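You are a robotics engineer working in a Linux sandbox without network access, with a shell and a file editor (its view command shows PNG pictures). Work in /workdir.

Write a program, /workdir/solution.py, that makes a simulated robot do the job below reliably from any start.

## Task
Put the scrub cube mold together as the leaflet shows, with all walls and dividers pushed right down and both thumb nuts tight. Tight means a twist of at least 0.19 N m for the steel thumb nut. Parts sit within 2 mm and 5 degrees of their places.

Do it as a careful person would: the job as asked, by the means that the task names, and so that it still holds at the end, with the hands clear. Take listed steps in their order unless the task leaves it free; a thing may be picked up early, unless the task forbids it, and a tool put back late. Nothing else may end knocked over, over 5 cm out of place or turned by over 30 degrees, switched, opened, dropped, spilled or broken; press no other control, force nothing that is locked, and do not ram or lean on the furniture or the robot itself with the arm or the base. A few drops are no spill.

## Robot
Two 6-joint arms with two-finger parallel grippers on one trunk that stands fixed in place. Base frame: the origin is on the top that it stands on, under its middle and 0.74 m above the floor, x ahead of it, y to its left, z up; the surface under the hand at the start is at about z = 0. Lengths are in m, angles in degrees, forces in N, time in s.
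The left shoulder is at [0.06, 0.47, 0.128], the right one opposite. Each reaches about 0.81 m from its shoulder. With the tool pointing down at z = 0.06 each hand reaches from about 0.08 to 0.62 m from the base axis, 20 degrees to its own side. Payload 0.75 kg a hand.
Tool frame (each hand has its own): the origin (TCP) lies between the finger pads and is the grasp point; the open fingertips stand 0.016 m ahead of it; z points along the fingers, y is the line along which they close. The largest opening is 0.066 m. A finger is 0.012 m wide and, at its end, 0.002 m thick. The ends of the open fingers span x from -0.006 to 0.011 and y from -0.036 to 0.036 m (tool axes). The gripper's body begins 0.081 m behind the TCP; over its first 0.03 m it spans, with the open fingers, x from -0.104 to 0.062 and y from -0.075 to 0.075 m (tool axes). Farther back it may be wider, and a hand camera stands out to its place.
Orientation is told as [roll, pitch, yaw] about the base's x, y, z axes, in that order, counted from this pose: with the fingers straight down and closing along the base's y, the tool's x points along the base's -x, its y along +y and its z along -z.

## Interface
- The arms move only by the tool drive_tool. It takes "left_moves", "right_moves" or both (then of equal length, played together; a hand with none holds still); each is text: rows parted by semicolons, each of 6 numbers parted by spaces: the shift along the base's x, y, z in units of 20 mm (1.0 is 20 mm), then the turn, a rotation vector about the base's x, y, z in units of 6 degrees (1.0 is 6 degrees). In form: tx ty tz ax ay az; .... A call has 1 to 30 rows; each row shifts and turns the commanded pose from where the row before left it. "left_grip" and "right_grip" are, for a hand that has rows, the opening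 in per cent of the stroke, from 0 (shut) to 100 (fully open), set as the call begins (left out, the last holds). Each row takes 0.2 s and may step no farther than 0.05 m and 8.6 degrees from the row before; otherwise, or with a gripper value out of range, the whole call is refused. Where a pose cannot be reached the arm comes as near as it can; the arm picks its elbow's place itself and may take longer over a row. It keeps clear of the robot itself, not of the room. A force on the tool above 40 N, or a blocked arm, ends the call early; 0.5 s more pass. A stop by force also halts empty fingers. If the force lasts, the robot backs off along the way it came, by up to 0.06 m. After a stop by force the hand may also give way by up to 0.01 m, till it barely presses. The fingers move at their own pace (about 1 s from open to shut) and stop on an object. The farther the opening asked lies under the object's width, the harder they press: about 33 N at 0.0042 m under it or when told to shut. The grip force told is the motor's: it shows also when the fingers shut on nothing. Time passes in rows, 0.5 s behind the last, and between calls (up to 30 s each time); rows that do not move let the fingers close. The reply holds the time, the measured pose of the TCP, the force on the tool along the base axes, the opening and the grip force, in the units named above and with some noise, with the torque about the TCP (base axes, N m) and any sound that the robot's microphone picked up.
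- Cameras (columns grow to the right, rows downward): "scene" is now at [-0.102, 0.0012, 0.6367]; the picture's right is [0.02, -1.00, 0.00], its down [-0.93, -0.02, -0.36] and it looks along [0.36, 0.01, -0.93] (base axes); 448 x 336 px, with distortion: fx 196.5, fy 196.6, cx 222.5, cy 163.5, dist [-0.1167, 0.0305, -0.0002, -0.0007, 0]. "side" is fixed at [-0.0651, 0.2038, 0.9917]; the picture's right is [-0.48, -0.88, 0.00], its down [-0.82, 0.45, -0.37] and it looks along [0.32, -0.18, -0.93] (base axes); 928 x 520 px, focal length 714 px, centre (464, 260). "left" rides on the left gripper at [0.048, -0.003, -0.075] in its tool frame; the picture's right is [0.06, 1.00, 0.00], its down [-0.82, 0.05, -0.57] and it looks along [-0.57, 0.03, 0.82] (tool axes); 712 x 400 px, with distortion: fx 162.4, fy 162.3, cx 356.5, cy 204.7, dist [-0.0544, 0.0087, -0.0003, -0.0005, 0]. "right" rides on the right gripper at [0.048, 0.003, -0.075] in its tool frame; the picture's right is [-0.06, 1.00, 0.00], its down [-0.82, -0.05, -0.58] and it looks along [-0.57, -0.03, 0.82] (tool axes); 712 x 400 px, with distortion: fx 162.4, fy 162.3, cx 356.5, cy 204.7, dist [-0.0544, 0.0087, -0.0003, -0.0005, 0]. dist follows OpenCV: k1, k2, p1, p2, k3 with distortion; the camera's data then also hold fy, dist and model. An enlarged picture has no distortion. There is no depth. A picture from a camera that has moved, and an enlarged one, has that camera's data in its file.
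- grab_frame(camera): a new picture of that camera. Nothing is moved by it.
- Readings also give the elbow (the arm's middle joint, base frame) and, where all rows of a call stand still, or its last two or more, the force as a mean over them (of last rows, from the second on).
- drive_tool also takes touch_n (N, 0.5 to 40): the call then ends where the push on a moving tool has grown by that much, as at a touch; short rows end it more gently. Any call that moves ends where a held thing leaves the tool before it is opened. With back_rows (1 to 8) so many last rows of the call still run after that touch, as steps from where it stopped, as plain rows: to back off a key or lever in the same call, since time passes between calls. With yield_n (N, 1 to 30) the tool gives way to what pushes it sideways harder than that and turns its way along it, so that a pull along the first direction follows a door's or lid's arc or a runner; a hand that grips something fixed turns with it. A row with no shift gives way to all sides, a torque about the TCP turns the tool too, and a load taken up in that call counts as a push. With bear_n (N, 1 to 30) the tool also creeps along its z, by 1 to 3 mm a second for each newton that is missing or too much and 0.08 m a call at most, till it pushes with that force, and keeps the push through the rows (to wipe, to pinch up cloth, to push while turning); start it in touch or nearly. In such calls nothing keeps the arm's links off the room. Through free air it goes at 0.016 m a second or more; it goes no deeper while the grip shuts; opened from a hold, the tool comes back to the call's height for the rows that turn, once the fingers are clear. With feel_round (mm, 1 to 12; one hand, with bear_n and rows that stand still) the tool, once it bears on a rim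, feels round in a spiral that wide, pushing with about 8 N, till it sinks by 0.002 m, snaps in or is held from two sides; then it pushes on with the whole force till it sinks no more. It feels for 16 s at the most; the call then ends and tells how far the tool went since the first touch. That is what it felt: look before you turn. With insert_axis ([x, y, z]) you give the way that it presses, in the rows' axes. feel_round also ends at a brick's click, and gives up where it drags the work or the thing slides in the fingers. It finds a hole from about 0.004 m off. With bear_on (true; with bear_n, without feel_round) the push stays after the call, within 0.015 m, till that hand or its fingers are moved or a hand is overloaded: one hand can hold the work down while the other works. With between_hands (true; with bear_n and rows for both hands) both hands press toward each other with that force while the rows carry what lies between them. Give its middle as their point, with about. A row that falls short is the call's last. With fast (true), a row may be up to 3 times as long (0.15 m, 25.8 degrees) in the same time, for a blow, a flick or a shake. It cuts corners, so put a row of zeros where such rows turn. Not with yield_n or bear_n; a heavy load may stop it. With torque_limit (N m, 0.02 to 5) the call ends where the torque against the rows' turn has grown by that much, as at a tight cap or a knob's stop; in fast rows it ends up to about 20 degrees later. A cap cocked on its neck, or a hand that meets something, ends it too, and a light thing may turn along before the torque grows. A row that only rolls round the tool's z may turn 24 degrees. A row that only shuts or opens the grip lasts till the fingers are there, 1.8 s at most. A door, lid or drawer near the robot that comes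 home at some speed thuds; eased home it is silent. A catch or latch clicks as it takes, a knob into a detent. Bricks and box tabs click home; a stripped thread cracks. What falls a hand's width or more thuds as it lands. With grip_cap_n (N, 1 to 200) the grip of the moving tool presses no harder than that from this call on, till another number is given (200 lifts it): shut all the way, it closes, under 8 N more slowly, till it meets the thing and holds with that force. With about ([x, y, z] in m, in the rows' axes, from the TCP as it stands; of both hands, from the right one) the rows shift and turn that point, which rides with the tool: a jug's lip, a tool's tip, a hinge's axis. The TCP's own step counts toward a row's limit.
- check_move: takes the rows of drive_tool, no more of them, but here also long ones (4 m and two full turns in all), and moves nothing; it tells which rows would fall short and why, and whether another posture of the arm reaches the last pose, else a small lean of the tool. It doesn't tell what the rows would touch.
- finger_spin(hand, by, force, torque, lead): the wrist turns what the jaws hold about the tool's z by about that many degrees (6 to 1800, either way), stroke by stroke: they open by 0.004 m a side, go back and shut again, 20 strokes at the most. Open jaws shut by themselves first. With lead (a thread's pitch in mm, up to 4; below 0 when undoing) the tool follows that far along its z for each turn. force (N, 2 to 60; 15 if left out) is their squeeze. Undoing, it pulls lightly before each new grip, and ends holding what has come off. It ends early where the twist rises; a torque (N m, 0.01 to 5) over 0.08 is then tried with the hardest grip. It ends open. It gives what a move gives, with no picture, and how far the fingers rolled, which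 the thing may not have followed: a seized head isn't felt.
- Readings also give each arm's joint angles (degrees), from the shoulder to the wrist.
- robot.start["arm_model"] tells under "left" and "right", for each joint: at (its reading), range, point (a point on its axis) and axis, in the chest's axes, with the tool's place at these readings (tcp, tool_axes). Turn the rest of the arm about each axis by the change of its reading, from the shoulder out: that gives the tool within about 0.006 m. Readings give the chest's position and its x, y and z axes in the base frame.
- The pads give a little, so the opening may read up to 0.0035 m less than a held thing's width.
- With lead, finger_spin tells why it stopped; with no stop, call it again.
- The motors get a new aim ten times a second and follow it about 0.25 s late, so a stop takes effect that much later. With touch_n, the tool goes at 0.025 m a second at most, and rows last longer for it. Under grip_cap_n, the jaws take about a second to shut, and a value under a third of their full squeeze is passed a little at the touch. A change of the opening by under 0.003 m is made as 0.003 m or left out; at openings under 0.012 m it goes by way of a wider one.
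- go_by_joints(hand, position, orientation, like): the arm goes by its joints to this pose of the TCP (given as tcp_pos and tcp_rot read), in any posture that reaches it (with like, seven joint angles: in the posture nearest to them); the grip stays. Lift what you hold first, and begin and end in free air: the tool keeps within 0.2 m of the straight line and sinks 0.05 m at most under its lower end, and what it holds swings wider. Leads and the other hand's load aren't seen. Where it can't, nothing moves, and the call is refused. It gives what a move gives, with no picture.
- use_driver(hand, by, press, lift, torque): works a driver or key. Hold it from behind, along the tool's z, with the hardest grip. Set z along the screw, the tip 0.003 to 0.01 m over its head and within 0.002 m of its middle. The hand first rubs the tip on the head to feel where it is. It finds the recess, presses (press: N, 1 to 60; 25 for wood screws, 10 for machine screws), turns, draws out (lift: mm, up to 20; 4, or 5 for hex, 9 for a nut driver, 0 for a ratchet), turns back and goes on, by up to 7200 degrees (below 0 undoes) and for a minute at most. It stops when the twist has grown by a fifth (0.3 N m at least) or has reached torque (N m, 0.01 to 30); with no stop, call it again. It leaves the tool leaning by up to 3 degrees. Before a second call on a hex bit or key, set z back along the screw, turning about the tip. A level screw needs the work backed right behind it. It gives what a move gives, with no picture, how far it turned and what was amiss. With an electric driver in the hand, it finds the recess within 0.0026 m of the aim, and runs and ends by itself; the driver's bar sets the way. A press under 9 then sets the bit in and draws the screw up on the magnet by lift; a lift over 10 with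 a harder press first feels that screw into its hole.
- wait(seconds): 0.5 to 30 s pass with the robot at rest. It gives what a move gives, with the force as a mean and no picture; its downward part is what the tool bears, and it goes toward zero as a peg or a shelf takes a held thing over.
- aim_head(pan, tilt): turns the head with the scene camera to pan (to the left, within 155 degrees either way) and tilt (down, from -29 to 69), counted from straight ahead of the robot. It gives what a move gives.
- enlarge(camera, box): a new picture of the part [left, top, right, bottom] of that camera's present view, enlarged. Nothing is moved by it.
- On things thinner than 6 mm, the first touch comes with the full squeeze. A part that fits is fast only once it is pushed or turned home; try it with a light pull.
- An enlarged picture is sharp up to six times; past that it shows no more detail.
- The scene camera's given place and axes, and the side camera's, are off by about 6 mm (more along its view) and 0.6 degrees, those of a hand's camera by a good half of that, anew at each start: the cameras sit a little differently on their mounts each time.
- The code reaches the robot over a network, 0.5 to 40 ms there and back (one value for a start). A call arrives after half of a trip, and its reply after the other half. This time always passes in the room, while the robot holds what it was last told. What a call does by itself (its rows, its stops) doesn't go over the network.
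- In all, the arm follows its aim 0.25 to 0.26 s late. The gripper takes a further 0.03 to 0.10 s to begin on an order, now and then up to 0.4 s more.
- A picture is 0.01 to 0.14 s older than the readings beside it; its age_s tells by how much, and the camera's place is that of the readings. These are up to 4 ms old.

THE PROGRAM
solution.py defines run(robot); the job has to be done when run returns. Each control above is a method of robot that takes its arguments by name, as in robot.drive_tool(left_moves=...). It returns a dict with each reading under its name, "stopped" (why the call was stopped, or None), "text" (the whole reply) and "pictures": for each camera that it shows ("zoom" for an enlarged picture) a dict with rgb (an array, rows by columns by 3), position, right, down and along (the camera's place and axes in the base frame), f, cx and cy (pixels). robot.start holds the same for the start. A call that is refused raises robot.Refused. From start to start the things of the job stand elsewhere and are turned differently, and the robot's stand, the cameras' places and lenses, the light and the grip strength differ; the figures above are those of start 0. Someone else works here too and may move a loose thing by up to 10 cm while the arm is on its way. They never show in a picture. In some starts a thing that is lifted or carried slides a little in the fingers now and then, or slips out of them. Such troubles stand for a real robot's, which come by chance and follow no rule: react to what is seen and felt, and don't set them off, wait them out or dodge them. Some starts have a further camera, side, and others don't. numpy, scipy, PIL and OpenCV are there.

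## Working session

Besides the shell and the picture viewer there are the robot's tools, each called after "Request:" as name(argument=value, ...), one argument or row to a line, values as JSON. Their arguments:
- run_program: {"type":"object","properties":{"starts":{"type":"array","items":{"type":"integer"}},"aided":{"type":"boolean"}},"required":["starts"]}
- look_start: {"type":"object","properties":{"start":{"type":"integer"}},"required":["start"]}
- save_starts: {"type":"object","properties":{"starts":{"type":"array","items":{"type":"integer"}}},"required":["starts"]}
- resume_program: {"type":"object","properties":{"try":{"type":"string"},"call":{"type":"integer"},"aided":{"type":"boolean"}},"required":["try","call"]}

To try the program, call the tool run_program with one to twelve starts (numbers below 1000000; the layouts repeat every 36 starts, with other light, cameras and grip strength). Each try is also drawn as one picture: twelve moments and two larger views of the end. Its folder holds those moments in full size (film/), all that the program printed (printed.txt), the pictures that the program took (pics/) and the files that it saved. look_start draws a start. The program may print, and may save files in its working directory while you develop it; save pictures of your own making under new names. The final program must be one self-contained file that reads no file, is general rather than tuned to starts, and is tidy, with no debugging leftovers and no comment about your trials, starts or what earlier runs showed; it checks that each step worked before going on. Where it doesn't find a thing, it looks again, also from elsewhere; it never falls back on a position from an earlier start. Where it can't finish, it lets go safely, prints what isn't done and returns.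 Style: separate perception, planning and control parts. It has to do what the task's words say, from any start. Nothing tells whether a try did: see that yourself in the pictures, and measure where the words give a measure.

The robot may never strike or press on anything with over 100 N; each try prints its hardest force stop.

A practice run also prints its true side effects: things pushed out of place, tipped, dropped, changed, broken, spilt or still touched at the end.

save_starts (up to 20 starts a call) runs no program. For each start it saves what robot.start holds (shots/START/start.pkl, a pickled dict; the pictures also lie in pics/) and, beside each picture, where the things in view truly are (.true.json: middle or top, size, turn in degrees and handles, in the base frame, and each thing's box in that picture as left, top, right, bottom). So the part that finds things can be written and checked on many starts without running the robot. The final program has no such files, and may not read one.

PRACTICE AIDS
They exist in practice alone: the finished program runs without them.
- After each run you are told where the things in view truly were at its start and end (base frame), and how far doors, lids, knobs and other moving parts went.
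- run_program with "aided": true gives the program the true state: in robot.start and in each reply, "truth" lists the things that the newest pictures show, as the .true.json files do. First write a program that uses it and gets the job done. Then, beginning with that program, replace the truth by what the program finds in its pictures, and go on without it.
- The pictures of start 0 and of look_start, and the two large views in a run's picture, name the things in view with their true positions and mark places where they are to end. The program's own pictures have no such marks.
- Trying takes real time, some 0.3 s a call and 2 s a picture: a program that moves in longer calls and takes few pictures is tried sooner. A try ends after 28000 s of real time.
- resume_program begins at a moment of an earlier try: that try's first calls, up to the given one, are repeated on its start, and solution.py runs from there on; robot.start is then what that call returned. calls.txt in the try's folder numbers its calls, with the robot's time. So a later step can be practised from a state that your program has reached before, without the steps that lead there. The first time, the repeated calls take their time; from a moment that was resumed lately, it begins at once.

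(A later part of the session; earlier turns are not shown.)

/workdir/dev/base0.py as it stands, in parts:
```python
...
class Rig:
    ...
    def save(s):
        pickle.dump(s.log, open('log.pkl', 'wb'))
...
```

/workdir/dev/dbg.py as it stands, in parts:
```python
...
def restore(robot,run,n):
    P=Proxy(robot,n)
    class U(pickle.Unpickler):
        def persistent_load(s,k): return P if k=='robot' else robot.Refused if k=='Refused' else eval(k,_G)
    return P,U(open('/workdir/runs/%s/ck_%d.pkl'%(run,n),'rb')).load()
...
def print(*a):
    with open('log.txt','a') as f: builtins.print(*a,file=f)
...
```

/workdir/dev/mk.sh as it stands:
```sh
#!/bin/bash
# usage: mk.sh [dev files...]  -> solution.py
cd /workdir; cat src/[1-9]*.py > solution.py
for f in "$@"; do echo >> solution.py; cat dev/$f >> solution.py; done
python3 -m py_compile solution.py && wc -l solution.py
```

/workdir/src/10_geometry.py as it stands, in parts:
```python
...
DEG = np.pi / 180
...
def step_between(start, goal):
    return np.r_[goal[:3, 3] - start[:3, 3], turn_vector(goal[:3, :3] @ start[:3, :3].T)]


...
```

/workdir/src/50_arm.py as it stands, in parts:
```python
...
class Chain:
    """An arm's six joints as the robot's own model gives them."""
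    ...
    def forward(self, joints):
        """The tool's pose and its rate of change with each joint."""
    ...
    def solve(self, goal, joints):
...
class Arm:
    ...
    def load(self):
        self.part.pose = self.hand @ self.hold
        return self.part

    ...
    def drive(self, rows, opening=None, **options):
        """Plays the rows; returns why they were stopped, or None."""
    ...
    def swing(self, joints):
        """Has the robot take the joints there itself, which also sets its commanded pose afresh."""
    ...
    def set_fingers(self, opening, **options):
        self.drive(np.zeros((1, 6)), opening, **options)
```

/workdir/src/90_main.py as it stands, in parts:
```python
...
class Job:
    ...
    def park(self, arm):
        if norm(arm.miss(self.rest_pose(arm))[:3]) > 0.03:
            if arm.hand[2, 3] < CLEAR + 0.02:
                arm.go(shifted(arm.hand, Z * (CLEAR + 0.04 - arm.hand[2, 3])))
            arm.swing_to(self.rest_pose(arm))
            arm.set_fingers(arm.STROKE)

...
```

```bash
cd /workdir && cat dev/dbg.py dev/e17.py dev/e18.py dev/e19.py dev/sum.py dev/lg.sh; ls runs | tail -30; cat dev/lib.py
```

```text
import pickle, time
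np.set_printoptions(precision=2, suppress=True, linewidth=200)
SH={'long mold wall':LONG_WALL,'short mold wall':SHORT_WALL,'long divider':LONG_DIVIDER,'short divider':SHORT_DIVIDER,'steel thumb nut':NUT,'mold base':BASE,'mold parts board':BOARD}
def fs(s): return '[%s | %s]'%(' '.join('%5.2f'%v for v in s[:3]/MM),' '.join('%5.2f'%v for v in s[3:]/DEG))
def draw(p,scale=1):
    im=np.clip(p.view.image,0,255).astype(np.uint8)
    im=cv2.resize(im,None,fx=scale,fy=scale,interpolation=cv2.INTER_CUBIC)
    ag=(p.weights*np.exp(-.5*(p.offsets/1.2)**2)).max(1) if len(p.points) else []
    for uv,a in zip(p.pixels,ag):
        cv2.circle(im,tuple(int(round(v*16)) for v in (uv+.5)*scale-.5),18,(0,255,0) if a>.4 else (0,90,255) if a>.15 else (255,0,0),-1,cv2.LINE_AA,4)
    return im
_n=[0]
def dump(m,tag):
    for p in m.probes:
        _n[0]+=1; cv2.imwrite('m%03d_%s.jpg'%(_n[0],tag),draw(p)[...,::-1],[cv2.IMWRITE_JPEG_QUALITY,92])
    return _n[0]
class Proxy:
    def __init__(s,robot,n=0): s.__dict__.update(r=robot,n=n,start=robot.start,last=robot.start,truth=robot.start.get('truth'))
    def __getattr__(s,k):
        if k.startswith('__') or k=='r': raise AttributeError(k)
        f=getattr(s.r,k)
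        if k=='Refused': return f
        def g(**a):
            s.n+=1; r=f(**a)
            if 'left_tcp_pos' in r: s.last=r
            if r.get('truth'): s.truth=r['truth']
            for key in r:
                if 'sound' in key or 'hear' in key or 'micro' in key: print('   SOUND',s.n,key,r[key])
            if r.get('stopped'): print('   STOP',s.n,k,r['stopped'])
            return r
        return g
_G=globals()
class _Pk(pickle.Pickler):
    def persistent_id(s,o):
        if type(o) is Proxy: return 'robot'
        if isinstance(o,type) and _G.get(o.__name__) is o: return o.__name__
        if isinstance(o,Shape):
            for k,v in _G.items():
                if v is o: return k
        if isinstance(o,type) and o.__name__=='Refused': return 'Refused'
        if isinstance(o,Step): return 'STEPS[%d]'%STEPS.index(o)
def checkpoint(P,state,tag):
    with open('ck_%d.pkl'%P.n,'wb') as f: _Pk(f).dump(state)
    print('== checkpoint',P.n,tag,'t=%.0f'%P.last['time'])
def restore(robot,run,n):
    P=Proxy(robot,n)
    class U(pickle.Unpickler):
        def persistent_load(s,k): return P if k=='robot' else robot.Refused if k=='Refused' else eval(k,_G)
    return P,U(open('/workdir/runs/%s/ck_%d.pkl'%(run,n),'rb')).load()
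import builtins
def print(*a):
    with open('log.txt','a') as f: builtins.print(*a,file=f)
import sys,os,traceback
_me=match_edges; _M=[]; _last={'hold':(0,0),'mold':(0,0)}; JOB=None
def match_edges(*a,**k):
    m=_me(*a,**k); _M.append((m,m.bodies[0].pose)); del _M[:-40]; return m
def _watch(tag):
    f=_G['measure_'+tag]
    def g(*a,**k):
        _M.clear(); ok=f(*a,**k); m=max(_M,key=lambda x:x[0].support)[0]; c=_last[tag+'n']=_last.get(tag+'n',0)+1
        d=step_between(_M[0][1],m.bodies[0].pose); big=norm(d[:3])>.002 or norm(d[3:])>1.5*DEG
        _last[tag]=(dump(m,tag) if (tag=='part' or m.support<0.85 or big or c%6==0) else 0,m.support); _last[tag+'v']=len(m.probes)
        if not ok or big or m.support<0.8: print('  #%d'%_last[tag][0],tag,'' if ok else 'FAILED',fs(d),' '.join('%.2f'%x[0].support for x in _M),m.count)
        return ok
    _G['measure_'+tag]=g
for _t in ('hold','mold','part'): _watch(_t)
def _wrap(cls,name,before=None,after=None):
    f=getattr(cls,name)
    def g(s,*a,**k):
        if before: before(s,*a)
        r=f(s,*a,**k)
        if after: after(s,r)
        return r
    setattr(cls,name,g)
_iow=is_other_way_round
def is_other_way_round(*a):
    _M.clear(); r=_iow(*a); print('  way',r,' '.join('%.2f'%x[0].support for x in _M)); return r
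def _true(P,part):
    T=[t for t in P.truth or [] if SH.get(t['name']) is part.shape]
    if not T: return ''
    t=min(T,key=lambda t:norm(t['centre']-part.centre)); z=part.corners()[:,2]
    return 'T %s %s'%(((t['centre']-part.centre)/MM).round(1),((t['foot_top_z']-np.r_[z.min(),z.max()])/MM).round(1))+' foot %.0f'%(t['foot_top_z'][0]/MM)
def _say(s,r):
    a=s.arm; fr=sys._getframe(2); L=fr.f_locals
    print('   ',fr.f_code.co_name[:4],L.get('stalls',' '),fs(s.offset()),'c%d'%a.robot.n,'F%.0f,%.0f,%.1f'%tuple(a.force),'#%d %.2f'%_last['hold'],'v%d'%_last.get('holdv',0),'#%d %.2f'%_last['mold'],_true(s.arm.robot,s.part))
def _base(s): return 'base %s %.1f'%(s.kit.base.centre/MM,heading(s.kit.base.pose[:3,0])/DEG)
def _where(p): return '%s yaw %.0f roll %.0f pitch %.0f'%((p.centre/MM).round(),heading(p.pose[:3,0])/DEG,np.arctan2(-p.pose[2,1],p.pose[2,2])/DEG,np.arcsin(p.pose[2,0])/DEG)
def _move(j,mv):
    print('MOVE',mv.step.shape.name,mv.arm.side,((j.kit.base.pose@mv.seat)[:2,3]/MM).round(),'from',_where(mv.part),'OFFER' if mv.offer else '','cost %.1f'%mv.cost,'lean %.0f'%np.degrees(np.arcsin(mv.grip[2,0])))
_nm=next_move
def next_move(arms,kit,step):
    if JOB: checkpoint(arms[0].robot,JOB,step.shape.name)
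    return _nm(arms,kit,step)
_EX=[]
_wrap(Survey,'examine',after=lambda s,r:_EX.append(r))
_fp=Survey.find_parts
def _fp2(s,kit,shape,count,*a):
    _EX.clear(); n=s.robot.n; _fp(s,kit,shape,count,*a); print('SURVEY',shape.name,count,'c%d..%d'%(n,s.robot.n),'rest',' '.join('%.2f'%v for v in sorted((m.support for m in _EX if m.found not in kit.loose),reverse=True)[:5]))
    for m in _EX:
        if m.found in kit.loose: print('  FOUND #%d %.2f'%(dump(m,'survey'),m.support),_where(m.found),_true(s.robot,m.found))
    if a or sum(p.shape is shape for p in kit.loose)<count: print('  TRUE',[(t['centre'],t['yaw'],t['tilt']) for t in s.robot.truth or [] if SH.get(t['name']) is shape])
Survey.find_parts=_fp2
_wrap(Job,'make',before=_move)
_wrap(Job,'look_afresh',before=lambda j,st:checkpoint(j.survey.robot,j,'afresh'))
_wrap(Job,'clear_hands',before=lambda j:checkpoint(j.survey.robot,j,'clear'))
_wrap(Job,'hand_over',before=lambda j,*a:checkpoint(j.survey.robot,j,'handover'),after=lambda j,r:print('  handed'))
_wrap(Job,'calibrate',after=lambda j,r:print('CAL',[(len(a.calibration.sightings),fs(step_between(a.told_mount,a.mount))) for a in j.arms]))
_wrap(Fitter,'look',after=_say)
_wrap(Fitter,'lower',before=lambda s:(print('  hold',fs(step_between(inverse(s.move.grip),s.arm.hold)),'w',s.arm.opening,'stretch %.3f'%s.arm.stretch(s.arm.hand),np.degrees(s.arm.joints).round()),checkpoint(s.arm.robot,JOB,'lower')),after=lambda s,r:print('  lowered t=%.0f'%s.arm.robot.last['time']))
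_wrap(NutFitter,'fasten',before=lambda s:checkpoint(s.arm.robot,JOB,'tighten'),after=lambda s,r:print('  TIGHT',s.arm.torque,_base(s)))
_wrap(NutFitter,'nut_height',after=lambda s,r:print('      hand',(s.arm.hand[:3,3]-s.part.centre)/MM,s.arm.hand[:2,2]/DEG,_base(s)))
def _placed(kit,part,seat):
    if JOB and JOB.handlers: s=JOB.handlers[0]; print('  SEATED #%d %.2f'%_last['part'],'v%d'%_last['partv'],fs(s.offset()),s.end_heights()/MM,_true(s.arm.robot,part))
_wrap(Kit,'place',before=_placed)
def finish(job):
    try:
        for step in STEPS: job.do_step(step)
        print('DONE t=%.0f'%job.survey.robot.last['time'])
    except job.troubles as e: print('NOT DONE',e,job.missing())
    for a in job.arms: job.park(a)
def run(robot):
    try: run1(robot)
    except Exception: print('CRASH',traceback.format_exc()); raise
def run1(robot):
    global JOB
    P=Proxy(robot); JOB=j=Job(P); j.prepare(); finish(j)
_go=Arm.go; GO=[]
def _go2(s,*g,**k):
    q=s.joints; r=_go(s,*g,**k); w=s.joints_for(s.within_reach(g[-1])); c=s.chain.solve(s.command,s.joints)
    tq=s.chain.forward(s.joints)[1].T@np.r_[s.force,s.torque]
    print('      go',sys._getframe(2).f_code.co_name[:4],'cmd-q',np.degrees(c-s.joints),'err',np.degrees(w-s.joints),(s.miss(g[-1])[:3]/MM).round(1),'tq',tq.round(1))
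    return r
Arm.go=_go2
def run1(robot):
    global JOB
    P,j=restore(robot,'024_start10',580); JOB=j
    def stop(s):
        if P.n>650: raise ZeroDivisionError
    _wrap(Fitter,'look',before=stop)
    try: finish(j)
    except ZeroDivisionError: pass
import sys,glob,re
for f in sorted(glob.glob('/workdir/runs/%s*/log.txt'%sys.argv[1]),key=lambda f:int(f.split('start')[1].split('/')[0])):
    out=[]; n=0; ck=0
    def flush():
        global n
        if n: out.append(str(n))
        n=0
    for l in open(f):
        w=l.split()
        if not w: continue
        if l.startswith('== check'): ck=w[2]
        if w[0]=='lowe': n+=1
        if w[0]=='MOVE': flush(); out.append('| '+w[1][0].upper()+w[2][0]+w[3][0]+('*' if 'OFFER' in l else '')+(':'+w[-1] if w[-1] not in('0','-0') else ''))
        if w[0]=='TIGHT': flush(); out.append('T'+l.split(']')[0].split()[-1][1:])
        if w[0]=='STOP' and 'torque grew' not in l: out.append('<STOP %s %s>'%(w[1],l.split(':',1)[-1].strip()[:30]))
        if w[0]=='SOUND' and 'None' not in l and '[]' not in l: out.append('<'+l.strip()[:50]+'>')
        if w[0] in('Looking','Trying','NOT','CRASH','Stopped,','DROP'): flush(); out.append('\n    @%s '%ck+l.strip()[:90])
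        if w[0]=='DONE': flush(); out.append(l.strip())
    print(f.split('/')[3][9:],' '.join(out))
#!/bin/bash
grep -B1 -A$3 "checkpoint $2 " /workdir/runs/$1/log.txt | sed -e 's/#0 //g' -e 's/  */ /g' -e 's/\. / /g' -e 's/\[ /[/g' | cut -c1-165
021_start3
022_start1
022_start10
022_start12
022_start13
022_start2
022_start26
022_start3
022_start9
023_start41
023_start42
023_start43
023_start47
023_start54
023_start58
023_start59
023_start62
023_start66
023_start67
023_start69
023_start70
024_start10
024_start26
024_start42
024_start47
024_start59
024_start69
024_start70
025_start10
026_start10
import glob,pickle,json,time,sys
for _f in sorted(glob.glob('/workdir/src/[1-9]*.py')): exec(compile(open(_f).read(),_f,'exec'))
from PIL import Image
np.set_printoptions(precision=2,suppress=True,linewidth=200)
SH={'long mold wall':LONG_WALL,'short mold wall':SHORT_WALL,'long divider':LONG_DIVIDER,'short divider':SHORT_DIVIDER,'steel thumb nut':NUT,'mold base':BASE,'mold parts board':BOARD}
def truth(s):
    T={}
    for f in glob.glob(f'/workdir/shots/{s%36}/pics/*.true.json'):
        for t in json.load(open(f))['things']: T[(t['name'],tuple(t['centre']))]=t
    out=[]
    for k in sorted(T):
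        t=T[k]
        if t['name'] not in SH: continue
        c=list(t['centre']); sh=SH[t['name']]
        if sh in (BASE,BOARD): c[2]=0.009
        b=Body(sh,flat_pose(*c,t['yaw']*DEG)); b.tilt=t['tilt']; out.append(b)
    return out
def fs(s): return '[%s | %s]'%(' '.join('%5.2f'%v for v in s[:3]/MM),' '.join('%5.2f'%v for v in s[3:]/DEG))
def draw(p,scale=1):
    im=np.clip(p.view.image,0,255).astype(np.uint8)
    im=cv2.resize(im,None,fx=scale,fy=scale,interpolation=cv2.INTER_CUBIC)
    ag=(p.weights*np.exp(-.5*(p.offsets/1.2)**2)).max(1) if len(p.points) else []
    for uv,a in zip(p.pixels,ag):
        cv2.circle(im,tuple(int(round(v*16)) for v in (uv+.5)*scale-.5),20,(0,255,0) if a>.4 else (0,90,255) if a>.15 else (255,0,0),-1,cv2.LINE_AA,4)
    return im
def sheet(ims,out='/tmp/a.png',cols=2):
    w=max(i.shape[1] for i in ims); h=max(i.shape[0] for i in ims)
    W=Image.new('RGB',(w*cols,h*((len(ims)+cols-1)//cols)))
    for k,i in enumerate(ims): W.paste(Image.fromarray(np.clip(i,0,255).astype(np.uint8)),(w*(k%cols),h*(k//cols)))
    W.save(out)
def tcp(r,h):
    return pose(r[h+'_tcp_pos'],Rotation.from_euler('xyz',r[h+'_tcp_rot'],degrees=True).as_matrix()@np.diag([-1.,1,-1]))
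def looks(path):
    L=pickle.load(open(path,'rb')); last=None
    for n,k,r,c in L:
        if 'left_tcp_pos' in r: last=r
        if n=='enlarge': yield k['camera'],r['pictures']['zoom'],last,c
def zooms(run):
    calls=[int(l.split()[0]) for l in open(f'/workdir/runs/{run}/calls.txt') if 'enlarge' in l]
    files=sorted(glob.glob(f'/workdir/runs/{run}/pics/*_zoom.png'),key=lambda f:int(f.split('/')[-1].split('_')[0]))
    return dict(zip(calls[-len(files):],files))
def picture(f):
    d=json.load(open(f[:-4]+'.json')); d['rgb']=np.array(Image.open(f).convert('RGB')); return d
class Replay:
    def __init__(s,run): s.z=zooms(run); s.n=0
    def enlarge(s,**k): return {'pictures':{'zoom':picture(s.z[s.n])}}
def restore(run,n):
    P=Replay(run); P.n=n; G=globals()
    class U(pickle.Unpickler):
        def persistent_load(s,k): return P if k=='robot' else eval(k,G)
    return P,U(open('/workdir/runs/%s/ck_%d.pkl'%(run,n),'rb')).load()
def cks(run): return [(int(l.split()[2]),l.split()[3]) for l in open(f'/workdir/runs/{run}/log.txt') if l.startswith('== checkpoint')]
```

```bash
cd /workdir && python3 dev/sum.py 024; sed -e 's/#0 //g' -e 's/  */ /g' -e 's/\[ /[/g' runs/026_start10/log.txt | cut -c1-200 | head -90
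```

```text
10 | Lwl 7 | Lwl 8 | Swl 7 | Swl:10 9 | Tnl 3 T.32 | Tnl 5 T.33 | Ldr:25 8 | Ldl:30 8 | Sdl:15 25 
    @599 Trying again: the short divider does not go in. 30 
    @758 Trying again: the short divider does not go in. 20 
    @959 Looking afresh: the short divider does not go in. | Sdl* 
    @1119 Looking afresh: the fingers did not close on the short divider. | Sdl* 17 | Sdl:20 21 | Sdl:25 10 DONE t=1101
26 | Lwl 7 | Lwl 7 | Swl:10 7 | Swl 10 | Tnl 4 T.33 | Tnl 3 T.33 | Ldr:25 11 | Ldr:30 12 | Sdl:20 18 
    @658 Trying again: the short divider does not go in. 35 
    @777 Trying again: the short divider does not go in. 
    @777 Looking afresh: the mold is not where it was. <STOP 999 the force on the tool passed i> <SOUND 1001 heard thud> | Sdl:20 11 
    @1157 Looking afresh: no short divider is in sight and in reach. | Sdl* 22 
    @1213 Trying again: the short divider does not go in. 11 | Sdl:30 22 
    @1454 Looking afresh: the short divider does not go in. | Sdl 1 DONE t=1108
42 | Lwl 7 | Lwl 7 | Swl 8 | Swl:30 
    @193 Looking afresh: the fingers did not close on the short wall. | Swl:30 
    @219 Looking afresh: the fingers did not close on the short wall. | Swl:30 
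    @245 Looking afresh: the fingers did not close on the short wall. | Swl:30 
    @271 Looking afresh: the fingers did not close on the short wall. | Swl:30 
    @297 Looking afresh: the fingers did not close on the short wall. | Swl:30 
    @323 Looking afresh: the fingers did not close on the short wall. | Swl:30 
    @349 Looking afresh: the fingers did not close on the short wall. | Swl:30 
    @375 Looking afresh: the fingers did not close on the short wall. 
    @393 NOT DONE a short wall could not be put in 1 x short wall, 2 x thumb nut, 2 x long divider,
47 | Lwl 6 | Lwl 7 | Swl 8 | Swl 9 | Tnl 3 T.32 | Tnl 5 T.3 | Ldr:10 11 | Ldr:15 9 | Sdr:10 14 | Sdl:30 21 
    @702 Looking afresh: the short divider does not go in. | Sdl 1 | Sdl:30 8 DONE t=700
59 | Lwl 7 | Lwl 
    @108 Looking afresh: the long wall is not where it was. | Lwl 7 | Swl 7 | Swr* <STOP 213 the held thing left the tool; > 
    @212 Looking afresh: stopped in row 3 (left hand): the held thing left the tool; the commanded  | Swr* 8 | Tnl 3 T.34 | Tnl 3 T.35 | Ldr:10 8 | Ldr:15 10 | Sdr:10 7 | Sdl:25 11 | Sdl:30 39 DONE t=785
69 | Lwl 8 | Lwl 6 | Swl 8 | Swr* <STOP 197 the force on the tool passed i> 
    @191 Looking afresh: stopped in row 3 (left hand): the force on the tool passed its limit at 48 | Swr* <STOP 217 the force on the tool passed i> 
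    @211 Looking afresh: stopped in row 3 (left hand): the force on the tool passed its limit at 48 | Swr* <STOP 237 the force on the tool passed i> 
    @231 Looking afresh: stopped in row 3 (left hand): the force on the tool passed its limit at 48 | Swr* <STOP 257 the force on the tool passed i> 
    @251 Looking afresh: stopped in row 3 (left hand): the force on the tool passed its limit at 64 | Swr* <STOP 277 the force on the tool passed i> 
    @271 Looking afresh: stopped in row 3 (left hand): the force on the tool passed its limit at 49 | Swr* <STOP 297 the force on the tool passed i> 
    @291 Looking afresh: stopped in row 3 (left hand): the force on the tool passed its limit at 49 | Swr* <STOP 317 the force on the tool passed i> 
    @311 Looking afresh: stopped in row 3 (left hand): the force on the tool passed its limit at 48 | Swr* <STOP 337 the force on the tool passed i> 
    @331 Looking afresh: stopped in row 3 (left hand): the force on the tool passed its limit at 49 
    @343 NOT DONE a short wall could not be put in 1 x short wall, 2 x thumb nut, 2 x long divider,
70 | Lwl 8 | Lwl 7 | Swl 7 | Swr* 12 | Tnl 3 T.3 | Tnl 4 T.32 | Ldr:10 8 | Ldr:15 7 | Sdr:10 9 | Sdl:25 16 | Sdl:30 21 
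    @813 Looking afresh: the short divider does not go in. | Sdl 1 DONE t=770
== checkpoint 580 short divider t=534
MOVE short divider left [306. 90.] from [259. -99. 31.] yaw 90 roll -2 pitch 0 cost 1.8 lean 15
 way False 1.00
 #1 part [1.58 -1.01 0.97 | 0.02 -0.04 0.08] 1.00 37
 go take cmd-q [0.27 -0.12 -0.51 -0.26 0.04 0.46] err [0.11 0.37 -0.49 -0.08 0.28 0.24] [-0.6 -0.9 -1.2] tq [-0.3 -2.3 -1.8 0.1 -0.5 -0. ]
 go take cmd-q [0.23 -0.33 -1.01 0.07 -0.29 0.24] err [0.08 0.18 -0.12 0.01 -0.05 0.08] [-0.6 -0.7 -1.1] tq [0.4 1.5 4.5 -0.2 3.7 -0.1]
 go lift cmd-q [-0. -2.33 -0.89 0.26 0.03 -0.08] err [-0. -0.19 0.01 0.39 -0.21 -0.3 ] [-0.8 -1.3 2.2] tq [0. 3.4 1.1 -0. -0.7 0. ]
 go rise cmd-q [0.13 -0.32 -1.24 -0.18 0.36 0.33] err [0.08 0.19 -0.35 -0. 0.12 0.11] [-0.5 -0.8 -0. ] tq [0.6 2.5 4.8 -0.1 4.2 -0. ]
 go carr cmd-q [-0.14 -2.01 0.45 -0.07 -0.27 -0.18] err [0.02 -0.37 0.47 0.11 -0.04 0.04] [-1.4 1.6 0.2] tq [0.8 0.2 -3.7 0. -2.6 -0. ]
 #4 mold [2.54 0.79 1.30 | 0.19 -0.24 0.10] 0.94 314
 #7 hold [1.28 0.11 -0.44 | 0.22 -2.56 0.06] 0.96 0.96 132
 g [-0.81 2.56 68.50 | 0.15 0.92 -0.10] c596 F6,-13,0.5 #7 0.96 v3 #4 0.94 T [-0.3 -0.6 -1.2] [-1.1 -1.3] foot 96
 go carr cmd-q [-0.27 -0.49 0.3 0.22 -0.11 -0.17] err [-0.11 -0.22 0.31 0.04 0.13 0.05] [-0.3 2.1 0. ] tq [0. -1.6 -1.5 -0.2 -0.3 -0. ]
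 hold [-0.01 -0.11 1.25 | 0.23 2.46 -0.00] w 0.0019 stretch 0.468 [60. 16. 90. -7. 67. -118.]
== checkpoint 597 lower t=555
 g [-0.90 2.46 44.02 | 0.16 -1.12 -0.47] c600 F1,-2,3.8 0.93 v3 0.92 T [-0. -0.2 -0.1] [0. -0.2] foot 72
 go line cmd-q [-0.04 -0.72 0.36 -0.04 -0.29 0.58] err [0.1 -0.24 0.37 -0.2 -0.05 0.36] [-0.9 1.3 0. ] tq [0.3 -1.5 -1.9 -0.1 -0.5 -0. ]
 go line cmd-q [0.25 -1.89 0.28 -0.21 -0.38 0. ] err [0.1 -0.23 0.29 -0.03 -0.2 -0.22] [-0.9 0.2 0.3] tq [0.2 0.7 -1.1 0.2 -1.2 0.1]
 go line cmd-q [0.12 -1.85 0.24 0.14 -0.29 -0.37] err [-0.04 -0.19 0.25 0.24 -0.05 -0.15] [-0.9 0.7 0. ] tq [0.4 0.4 -2.5 -0.1 -1.8 -0. ]
 go lowe cmd-q [-0.14 -0.48 0.42 0.27 -0.04 -0.04] err [-0.08 0.01 0.43 0.1 0.2 -0.05] [-1.1 2.7 -2.5] tq [-0.1 -2.2 -2. -0.2 -0.2 0. ]
 g [-1.01 3.51 36.74 | 0.55 -0.87 -0.03] c607 F1,-2,5.4 0.95 v3 0.93 T [-0.1 -1. -0.4] [-0.5 -1.3] foot 65
 go line cmd-q [-0.14 -1.82 -0.16 0.05 -0.17 -0.04] err [0.02 -0.16 0.7 -0.13 -0.41 0.18] [-0.8 1.8 -2.3] tq [0. 2. 2.4 0.1 0.7 -0. ]
 go line cmd-q [0.11 -1.82 0.61 -0.37 -0.26 0.45] err [0.05 -0.16 0.62 -0.19 -0.02 0.23] [-1.3 2.6 -2. ] tq [0.5 -0.5 -3.5 -0.1 -2.2 -0. ]
 go line cmd-q [0.2 -1.7 0.38 -0.32 -0.28 0.53] err [0.07 -0.04 0.39 -0.14 -0.2 0.31] [-0.7 0.9 -1.6] tq [0.1 0.7 -1.2 0.1 -1.3 0. ]
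 go lowe cmd-q [-0.07 -0.55 0.8 0.06 -0.66 0.16] err [-0.14 -0.22 0.81 0.21 -0.42 -0.06] [-1. 2.5 -2.6] tq [0.2 -3.7 -3. -0.2 -0.3 0.1]
 g [-1.25 3.53 36.83 | -0.00 -0.86 0.20] c614 F1,-2,8.6 0.95 v3 0.93 T [-0.6 -1.1 -0.3] [-0.2 -1.3] foot 65
 go line cmd-q [-0.16 -2.06 0.28 0.25 0.09 -0.09] err [0. -0.4 0.29 0.07 -0.15 0.13] [-0.6 0.6 1.6] tq [0.6 0.4 -3.3 0. -2.6 0. ]
 go line cmd-q [0.02 -1.9 0.18 0.23 -0.41 -0.14] err [0.01 -0.24 0.19 0.07 -0.17 -0.35] [-0.4 0.1 0.9] tq [-0. 1. -1.2 -0. -1.2 0. ]
 go lowe cmd-q [-0.14 -0.64 0.54 0.2 -0.43 -0.36] err [-0.16 -0.01 0.54 0.19 -0.19 -0.15] [-0.5 2.2 -2.9] tq [-0.2 -2.6 -2.5 -0.2 -0.4 0.1]
 g [-1.22 3.53 36.87 | 0.49 -0.90 -0.55] c620 F2,-2,6.2 #10 0.96 v3 0.93 T [-0.5 -1.3 -0.2] [-0.1 -1.3] foot 65
 go line cmd-q [-0.21 -1.91 -0.22 0.09 -0.29 0.23] err [-0.05 -0.25 0.64 -0.09 -0.53 0.01] [-0.2 1.4 -1.3] tq [-0.1 2.2 2. 0. 0.3 -0. ]
 go line cmd-q [-0.03 -1.88 0.33 -0.3 -0.19 0.06] err [0.09 -0.22 0.34 -0.13 0.05 0.04] [-1.1 1.4 -0. ] tq [0.5 -0.3 -3.5 -0. -2.2 0. ]
 go line cmd-q [0.28 -1.86 0.11 -0.36 0.32 0.31] err [0.13 -0.2 0.12 -0.19 0.13 0.17] [-0.8 0.6 1. ] tq [0.4 -0.1 -3.7 -0. -2.7 0. ]
 go lowe cmd-q [0.1 -0.53 0.68 0.02 -0.81 -0.01] err [-0.04 -0.14 0.69 0.2 -0.57 -0.23] [-1.1 1.1 -2.5] tq [0.2 -3.2 -2. -0.1 0.2 0. ]
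 g [-1.35 1.02 35.79 | -0.16 -1.10 0.90] c627 F-1,0,7.7 0.95 v3 #11 0.93 T [-0.5 -0.2 -0.6] [-0.6 -0.6] foot 64
 go line cmd-q [-0.03 -1.98 0.34 0.17 -0.5 -0.62] err [0.13 -0.31 0.34 -0.01 -0.26 -0.4 ] [-1.2 0. 0.7] tq [0.3 1. -0.8 -0. -1.1 0. ]
 go line cmd-q [0.26 -1.95 0.3 0.05 -0.49 -0.19] err [0.1 -0.28 0.31 0.08 -0.25 0.03] [-1.2 -0. 0.6] tq [0.1 0.7 -0.9 -0. -1. 0. ]
 go line cmd-q [0.27 -1.9 0.24 0.21 -0.4 0.09] err [0.12 -0.23 0.25 0.04 -0.16 -0.03] [-1.2 -0. 0.5] tq [-0.3 0.7 -1. -0.2 -0.9 -0. ]
 go lowe cmd-q [0.07 -0.68 0.64 0.3 -0.94 -0.24] err [-0.07 0.02 0.64 0.33 -0.7 -0.41] [-1.1 0.5 -3.5] tq [0.1 -3.9 -2.7 -0.2 0. 0.1]
 g [-1.40 1.23 35.69 | -0.30 -0.90 0.56] c634 F-0,-1,9.2 0.95 v3 0.92 T [-0.4 -1.1 -0.4] [-0.5 -1.2] foot 64
 go line cmd-q [-0.1 -1.95 0.09 0.28 -0.15 -0.33] err [0.06 -0.29 0.1 0.1 -0.13 -0.11] [-0.7 -0.5 1.7] tq [0.2 0.9 -1.8 -0.1 -1.7 0. ]
 go line cmd-q [0.25 -1.96 0.14 0.16 -0.46 -0.14] err [0.11 -0.3 0.16 -0.01 -0.22 0.08] [-0.7 -0.5 1.5] tq [-0.3 1.3 -0.5 -0.2 -0.9 -0. ]
 go line cmd-q [0.23 -1.92 0.11 0.04 -0.41 0.2 ] err [0.07 -0.26 0.12 0.09 -0.17 0. ] [-0.7 -0.5 1.4] tq [-0.3 1.4 -0.6 -0.2 -1. -0. ]
 go lowe cmd-q [0.06 -0.62 0.4 0.27 -0.7 -0.13] err [-0.04 0.12 0.4 0.22 -0.46 -0.33] [-0.7 0.2 -3.1] tq [0.3 -3.6 -2.2 -0.3 0.1 0. ]
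 g [-1.41 1.27 35.69 | -0.10 -0.88 0.12] c641 F-1,0,8.2 0.95 v3 0.93 T [-0.5 -1.1 -0.6] [-0.7 -1.4] foot 64
 go line cmd-q [-0.2 -1.89 -0.12 0.28 0.21 0.15] err [-0.04 -0.23 -0.08 0.1 -0.03 0.26] [0.3 -0.5 2.2] tq [0.2 1.4 -1. -0. -1.5 -0. ]
 go line cmd-q [-0.04 -1.9 -0.28 0.03 -0.37 0.36] err [0.07 -0.25 0.55 -0.15 -0.23 0.14] [-1. 1.5 -0.8] tq [0.2 2.2 1.8 0.1 0.5 -0. ]
 go line cmd-q [0.17 -1.91 0.4 -0.23 -0.06 0.27] err [0.03 -0.25 0.41 -0.05 0.18 0.05] [-1.3 2.2 -0.2] tq [0.4 1. -1.5 0.1 -1.6 0. ]
 go lowe cmd-q [-0.06 -0.59 0.69 -0.14 -0.32 0.14] err [-0.09 0.07 0.7 -0.03 -0.08 -0.05] [-1. 3.3 -4.2] tq [0.4 -3.1 -2.6 -0.2 -0.4 0. ]
 g [-1.22 4.24 36.88 | 1.12 -0.92 0.28] c648 F0,-2,7.0 0.97 v3 0.93 T [-0.5 -0.8 -0.3] [-0.2 -1.4] foot 65
 go line cmd-q [0. -1.3 -0.6 0.16 0.13 -0.24] err [0.11 0.01 0.27 -0.02 -0.11 -0.02] [-1.2 0.4 -1.5] tq [-0.4 2.2 3. -0. 1. 0. ]
 go line cmd-q [0.13 -0.81 0.38 -0.01 -0.21 -0.18] err [-0.03 0.02 0.38 0.06 0.03 -0.08] [-1. 1.8 -2.3] tq [-0.7 -1.7 -2.5 -0.3 -0.8 0.1]
 go line cmd-q [-0.13 -0.72 0.33 0.2 -0.32 -0.33] err [-0.06 -0.05 0.34 0.05 -0.44 -0.13] [0.1 0.3 -1.3] tq [-0.1 -0.1 1.1 0. 0.7 0. ]
 go lowe cmd-q [-0.11 -0.47 0.93 0.06 -0.64 0.04] err [-0.05 -0.18 0.93 0.08 -0.4 -0.03] [-1.6 2.9 -3.5] tq [0.6 -4.4 -3.7 -0.2 -0.6 0.1]
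```

```bash
cd /workdir && cat > dev/e20.py <<'EOF'
def run1(robot):
    global JOB
    P,j=restore(robot,'024_start10',580); JOB=j
    a=j.arms[0]; j.park(j.arms[1])
    q0=np.radians([60,14,86,-7,70,-118.])
    a.swing(q0); a.set_fingers(0.03)
    c=a.chain.solve(a.command,q0); L=[]
    def to(cq):
        a.drive([step_between(a.command,a.chain.forward(cq)[0])])
        L.append(np.r_[np.degrees(cq-q0),np.degrees(a.joints-q0),np.array(P.last['left_joint angles'])[Chain.USED]-np.degrees(q0),P.last['time']])
    for d,n in ((0,4),(.2,14),(0,4),(-.2,24),(0,4),(.2,16),(0,2),(-1.2,1),(0,2),(1.2,1),(0,2),(-2.4,1),(0,2),(2.4,1),(0,2)):
        for _ in range(n):
            c=c+d*DEG*np.array([.5,1,.8,.5,.6,.5]); to(c)
    np.save('L.npy',L); print(P.last['left_tcp_pos'],P.last['left_tcp_rot'],P.last['left_joint angles'])
EOF
dev/mk.sh dbg.py e17.py e20.py
```

```text
1988 solution.py
```

Request:
resume_program(
  try="024_start10",
  call=580,
  aided=true,
)

```text
start 10: the program ran to its end; ended at 599 s after 82 calls; force stops 0; side effects: none; picture: runs/027_start10/film.png
truly, at the start (base frame, m): long mold wall middle [0.432, 0.357, 0.029], turned -90.0 degrees; short mold wall middle [0.307, 0.357, 0.027], turned -90.0 degrees; long divider middle [0.391, -0.1, 0.031], turned -90.0 degrees; long mold wall middle [0.37, 0.357, 0.029], turned -90.0 degrees; short mold wall middle [0.209, 0.401, 0.027], turned -132.0 degrees; long divider middle [0.436, -0.1, 0.031], turned -90.0 degrees; short divider middle [0.258, -0.1, 0.031], turned -90.0 degrees; short divider middle [0.303, -0.1, 0.031], turned -90.0 degrees; short divider middle [0.346, -0.1, 0.031], turned -90.0 degrees; steel thumb nut middle [0.419, 0.074, 0.017], turned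 -65.0 degrees; steel thumb nut middle [0.44, 0.204, 0.017], turned -38.0 degrees; mold base middle [0.307, 0.125, 0.043], turned -90.0 degrees; mold parts board middle [0.337, 0.125, 0.011], turned -90.0 degrees; mold leaflet middle [0.57, 0.125, 0.133], turned -90.0 degrees
truly, at the end (base frame, m): long mold wall middle [0.244, 0.125, 0.045], turned 90.0 degrees; short mold wall middle [0.308, 0.2, 0.047], turned 0.0 degrees; long divider middle [0.325, 0.124, 0.051], turned -90.0 degrees; long mold wall middle [0.371, 0.125, 0.045], turned -90.0 degrees; short mold wall middle [0.308, 0.05, 0.047], turned 180.0 degrees; long divider middle [0.29, 0.125, 0.051], turned -90.0 degrees; short divider middle [0.258, -0.1, 0.031], turned -90.0 degrees; short divider middle [0.303, -0.1, 0.031], turned -90.0 degrees; short divider middle [0.346, -0.1, 0.031], turned -90.0 degrees; steel thumb nut middle [0.373, 0.107, 0.073], turned 152.0 degrees; steel thumb nut middle [0.242, 0.142, 0.073], turned -5.0 degrees; mold base middle [0.307, 0.125, 0.043], turned -90.0 degrees; mold parts board middle [0.337, 0.125, 0.011], turned -90.0 degrees; mold leaflet middle [0.57, 0.125, 0.133], turned -90.0 degrees
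```

```bash
cd /workdir && cat runs/027_start10/log.txt; python3 -c "
import numpy as np
np.set_printoptions(precision=2,suppress=True,linewidth=200,sign=' ',floatmode='fixed')
L=np.load('runs/027_start10/L.npy')
for r in L: print('%5.2f'%(r[0]*2-L[0,0]*2),r[6:12],r[:6]-r[6:12])
print(np.std(L[:,6:12]-L[:,12:18],0))
"
```

```text
[0.3028, 0.081, 0.1462] [3.8, 9.2, -180.0] [60.7, 15.3, 0.0, 86.0, -6.5, 70.9, -118.0]
 0.00 [ 0.01 -0.02  0.04 -0.18  0.07  0.12] [ 0.15 -0.23 -0.93 -0.00  0.17 -0.34]
 0.00 [ 0.00 -0.00 -0.01 -0.18  0.10  0.11] [ 0.16 -0.26 -0.88 -0.00  0.14 -0.33]
 0.00 [-0.01  0.05 -0.10 -0.17  0.13  0.09] [ 0.17 -0.30 -0.79 -0.01  0.11 -0.31]
 0.00 [-0.00  0.06 -0.14 -0.17  0.16  0.10] [ 0.16 -0.32 -0.75 -0.01  0.08 -0.32]
 0.20 [ 0.01  0.17 -0.15 -0.01  0.22 -0.12] [ 0.25 -0.22 -0.58 -0.07  0.14 -0.00]
 0.40 [ 0.13  0.61 -0.17 -0.04  0.69 -0.10] [ 0.23 -0.47 -0.40  0.06 -0.21  0.08]
 0.60 [ 0.27  0.65 -0.13  0.01  0.68  0.14] [ 0.19 -0.31 -0.28  0.11 -0.08 -0.06]
 0.80 [ 0.49  0.64  0.18 -0.03  0.41  0.40] [ 0.07 -0.10 -0.43  0.25  0.31 -0.22]
 1.00 [ 0.51  0.93  0.13  0.42  0.63  0.34] [ 0.15 -0.19 -0.22 -0.10  0.21 -0.06]
 1.20 [ 0.56  1.08  0.34  0.48  0.54  0.42] [ 0.20 -0.14 -0.27 -0.06  0.42 -0.04]
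 1.40 [ 0.86  1.43  0.30  0.38  1.02  0.71] [-0.00 -0.28 -0.07  0.14  0.06 -0.23]
 1.60 [ 0.90  1.63  0.46  0.41  1.03  0.79] [ 0.06 -0.28 -0.07  0.21  0.17 -0.21]
 1.80 [ 1.10  1.79  0.73  0.46  1.12  1.03] [-0.04 -0.24 -0.18  0.26  0.20 -0.35]
 2.00 [ 1.07  1.98  0.90  0.90  1.21  1.02] [ 0.09 -0.24 -0.19 -0.08  0.23 -0.24]
 2.20 [ 1.13  2.16  0.97  0.87  1.25  0.82] [ 0.13 -0.22 -0.10  0.05  0.31  0.06]
 2.40 [ 1.22  2.26  1.43  0.88  1.28  0.97] [ 0.14 -0.12 -0.40  0.14  0.40  0.01]
 2.60 [ 1.37  2.41  1.55  0.95  1.52  1.14] [ 0.09 -0.07 -0.36  0.17  0.28 -0.06]
 2.80 [ 1.38  2.63  1.68  1.31  1.60  1.18] [ 0.18 -0.08 -0.33 -0.09  0.32  0.00]
 2.80 [ 1.37  2.70  1.62  1.35  1.72  1.15] [ 0.19 -0.16 -0.27 -0.13  0.20  0.03]
 2.80 [ 1.37  2.69  1.68  1.35  1.67  1.16] [ 0.19 -0.14 -0.33 -0.13  0.25  0.02]
 2.80 [ 1.40  2.65  1.77  1.35  1.62  1.20] [ 0.16 -0.11 -0.42 -0.13  0.30 -0.02]
 2.80 [ 1.43  2.69  1.75  1.30  1.69  1.24] [ 0.13 -0.15 -0.39 -0.08  0.23 -0.06]
 2.60 [ 1.40  2.78  1.78  1.16  1.83  1.17] [ 0.06 -0.43 -0.59 -0.04 -0.03 -0.09]
 2.40 [ 1.41  2.78  1.76  1.12  1.71  1.19] [-0.05 -0.64 -0.73 -0.10 -0.03 -0.21]
 2.20 [ 1.36  2.84  1.49  1.15  1.88  0.71] [-0.10 -0.90 -0.61 -0.23 -0.32  0.17]
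 2.00 [ 1.17  2.79  1.54  1.08  1.58  0.55] [-0.01 -1.05 -0.83 -0.26 -0.14  0.23]
 1.80 [ 1.18  2.81  1.17  0.77  1.65  0.51] [-0.12 -1.27 -0.62 -0.05 -0.33  0.17]
 1.60 [ 1.13  2.75  1.22  0.59  1.35  0.51] [-0.17 -1.41 -0.83  0.03 -0.15  0.07]
 1.40 [ 0.98  2.80  0.75  0.62  1.53  0.31] [-0.12 -1.65 -0.52 -0.10 -0.45  0.17]
 1.20 [ 0.89  2.65  0.70  0.60  1.14  0.19] [-0.13 -1.70 -0.63 -0.18 -0.18  0.19]
 1.00 [ 0.75  2.62  0.36  0.63  1.27  0.11] [-0.09 -1.87 -0.45 -0.31 -0.43  0.17]
 0.80 [ 0.74  2.20  0.41  0.38  0.60  0.11] [-0.18 -1.66 -0.66 -0.16  0.12  0.07]
 0.60 [ 0.67  2.07  0.33  0.28  0.60 -0.07] [-0.21 -1.73 -0.74 -0.16 -0.00  0.15]
 0.40 [ 0.60  2.06 -0.18  0.06  0.90 -0.03] [-0.24 -1.91 -0.39 -0.04 -0.42  0.01]
 0.20 [ 0.52  1.56 -0.11 -0.10  0.35  0.05] [-0.26 -1.62 -0.62  0.02  0.01 -0.17]
 0.00 [ 0.27  1.55 -0.18  0.04  0.45 -0.25] [-0.11 -1.81 -0.71 -0.22 -0.21  0.03]
-0.20 [ 0.19  1.23 -0.19 -0.06  0.13 -0.36] [-0.13 -1.69 -0.86 -0.22 -0.01  0.04]
-0.40 [ 0.22  1.17 -0.63 -0.31  0.28 -0.33] [-0.26 -1.82 -0.57 -0.07 -0.28 -0.09]
-0.60 [ 0.14  1.00 -0.73 -0.47  0.21 -0.42] [-0.28 -1.86 -0.64 -0.01 -0.33 -0.10]
-0.80 [-0.00  0.69 -0.87 -0.46  0.07 -0.54] [-0.24 -1.74 -0.66 -0.12 -0.31 -0.08]
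-1.00 [-0.19  0.40 -0.90 -0.46 -0.20 -0.70] [-0.15 -1.66 -0.79 -0.22 -0.16 -0.02]
-1.20 [-0.33  0.16 -1.17 -0.51 -0.40 -0.72] [-0.11 -1.62 -0.67 -0.27 -0.08 -0.10]
-1.40 [-0.46 -0.02 -1.02 -0.52 -0.54 -0.86] [-0.08 -1.64 -0.99 -0.36 -0.06 -0.06]
-1.60 [-0.64 -0.22 -1.35 -0.57 -0.50 -0.92] [-0.00 -1.64 -0.82 -0.41 -0.22 -0.10]
-1.80 [-0.62 -0.27 -1.68 -1.14 -0.55 -0.93] [-0.12 -1.79 -0.65  0.06 -0.29 -0.19]
-2.00 [-0.61 -0.41 -1.77 -1.22 -0.81 -0.86] [-0.23 -1.85 -0.72  0.04 -0.15 -0.36]
-2.00 [-0.65 -0.45 -1.76 -1.16 -0.87 -0.94] [-0.19 -1.80 -0.73 -0.02 -0.09 -0.28]
-2.00 [-0.65 -0.47 -1.83 -1.15 -0.78 -0.95] [-0.19 -1.79 -0.65 -0.03 -0.18 -0.27]
-2.00 [-0.67 -0.51 -1.82 -1.09 -0.84 -0.99] [-0.17 -1.74 -0.67 -0.09 -0.12 -0.23]
-2.00 [-0.67 -0.52 -1.83 -1.19 -0.87 -0.97] [-0.17 -1.74 -0.66  0.01 -0.09 -0.25]
-1.80 [-0.70 -0.51 -1.90 -1.03 -0.85 -1.05] [-0.04 -1.54 -0.42 -0.05  0.01 -0.07]
-1.60 [-0.69 -0.51 -1.93 -1.06 -0.81 -0.94] [ 0.05 -1.35 -0.24  0.08  0.09 -0.08]
-1.40 [-0.68 -0.59 -1.75 -0.84 -0.67 -0.96] [ 0.14 -1.07 -0.25 -0.04  0.07  0.04]
-1.20 [-0.67 -0.64 -1.60 -0.66 -0.68 -0.97] [ 0.23 -0.82 -0.25 -0.12  0.20  0.15]
-1.00 [-0.60 -0.55 -1.60 -0.65 -0.39 -0.87] [ 0.26 -0.70 -0.09 -0.03  0.03  0.15]
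-0.80 [-0.48 -0.58 -1.43 -0.64 -0.39 -0.73] [ 0.24 -0.48 -0.10  0.06  0.15  0.11]
-0.60 [-0.18 -0.54 -1.41 -0.56 -0.00 -0.52] [ 0.04 -0.31  0.05  0.08 -0.12 -0.00]
-0.40 [-0.17 -0.40 -1.24 -0.55  0.05 -0.45] [ 0.13 -0.25  0.04  0.17 -0.05  0.03]
-0.20 [-0.14 -0.19 -1.11 -0.20  0.12 -0.44] [ 0.20 -0.27  0.06 -0.08  0.00  0.12]
 0.00 [ 0.03 -0.07 -0.65 -0.22  0.13 -0.26] [ 0.13 -0.19 -0.24  0.04  0.11  0.04]
 0.20 [ 0.10  0.11 -0.59 -0.21  0.26 -0.15] [ 0.16 -0.17 -0.14  0.13  0.10  0.03]
 0.40 [ 0.30  0.26 -0.26 -0.21  0.16  0.02] [ 0.06 -0.12 -0.30  0.23  0.32 -0.04]
 0.60 [ 0.32  0.60 -0.34  0.26  0.50  0.07] [ 0.14 -0.26 -0.07 -0.14  0.10  0.01]
 0.80 [ 0.35  0.82 -0.19  0.25  0.58  0.07] [ 0.21 -0.27 -0.06 -0.03  0.14  0.11]
 1.00 [ 0.63  1.02 -0.00  0.19  0.66  0.32] [ 0.03 -0.28 -0.09  0.13  0.18 -0.04]
 1.20 [ 0.72  1.17  0.21  0.21  0.67  0.46] [ 0.04 -0.23 -0.14  0.21  0.29 -0.08]
 1.20 [ 0.75  1.21  0.19  0.15  0.74  0.50] [ 0.01 -0.26 -0.12  0.27  0.22 -0.12]
 1.20 [ 0.70  1.23  0.20  0.25  0.75  0.44] [ 0.06 -0.29 -0.13  0.17  0.21 -0.06]
-0.00 [ 0.32  1.19 -0.32  0.10  0.60  0.11] [-0.16 -1.45 -0.56 -0.28 -0.36 -0.33]
-0.00 [ 0.31  1.18 -0.36  0.02  0.58  0.01] [-0.15 -1.44 -0.53 -0.20 -0.34 -0.23]
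-0.00 [ 0.32  1.12 -0.27 -0.03  0.42  0.04] [-0.16 -1.37 -0.62 -0.15 -0.18 -0.26]
 1.20 [ 0.68  1.22  0.08  0.23  0.73  0.30] [ 0.08 -0.28 -0.00  0.19  0.23  0.08]
 1.20 [ 0.74  1.26  0.07  0.17  0.80  0.38] [ 0.02 -0.32  0.00  0.25  0.16 -0.00]
 1.20 [ 0.70  1.27  0.08  0.27  0.81  0.32] [ 0.06 -0.33 -0.01  0.15  0.15  0.06]
-1.20 [-0.40  0.41 -1.06 -0.58 -0.08 -0.49] [-0.04 -1.87 -0.79 -0.20 -0.40 -0.33]
-1.20 [-0.38  0.36 -1.18 -0.71 -0.09 -0.47] [-0.06 -1.81 -0.67 -0.07 -0.39 -0.35]
-1.20 [-0.38  0.37 -1.28 -0.71 -0.01 -0.49] [-0.06 -1.83 -0.57 -0.07 -0.47 -0.33]
 1.20 [ 0.66  1.24 -0.03  0.45  0.89  0.01] [ 0.10 -0.30  0.11 -0.03  0.07  0.37]
 1.20 [ 0.66  1.29 -0.03  0.54  0.88  0.01] [ 0.10 -0.35  0.10 -0.12  0.08  0.37]
 1.20 [ 0.69  1.33 -0.05  0.49  0.95  0.05] [ 0.07 -0.39  0.12 -0.07  0.01  0.33]
[ 0.03  0.04  0.05  0.05  0.05  0.05]
```

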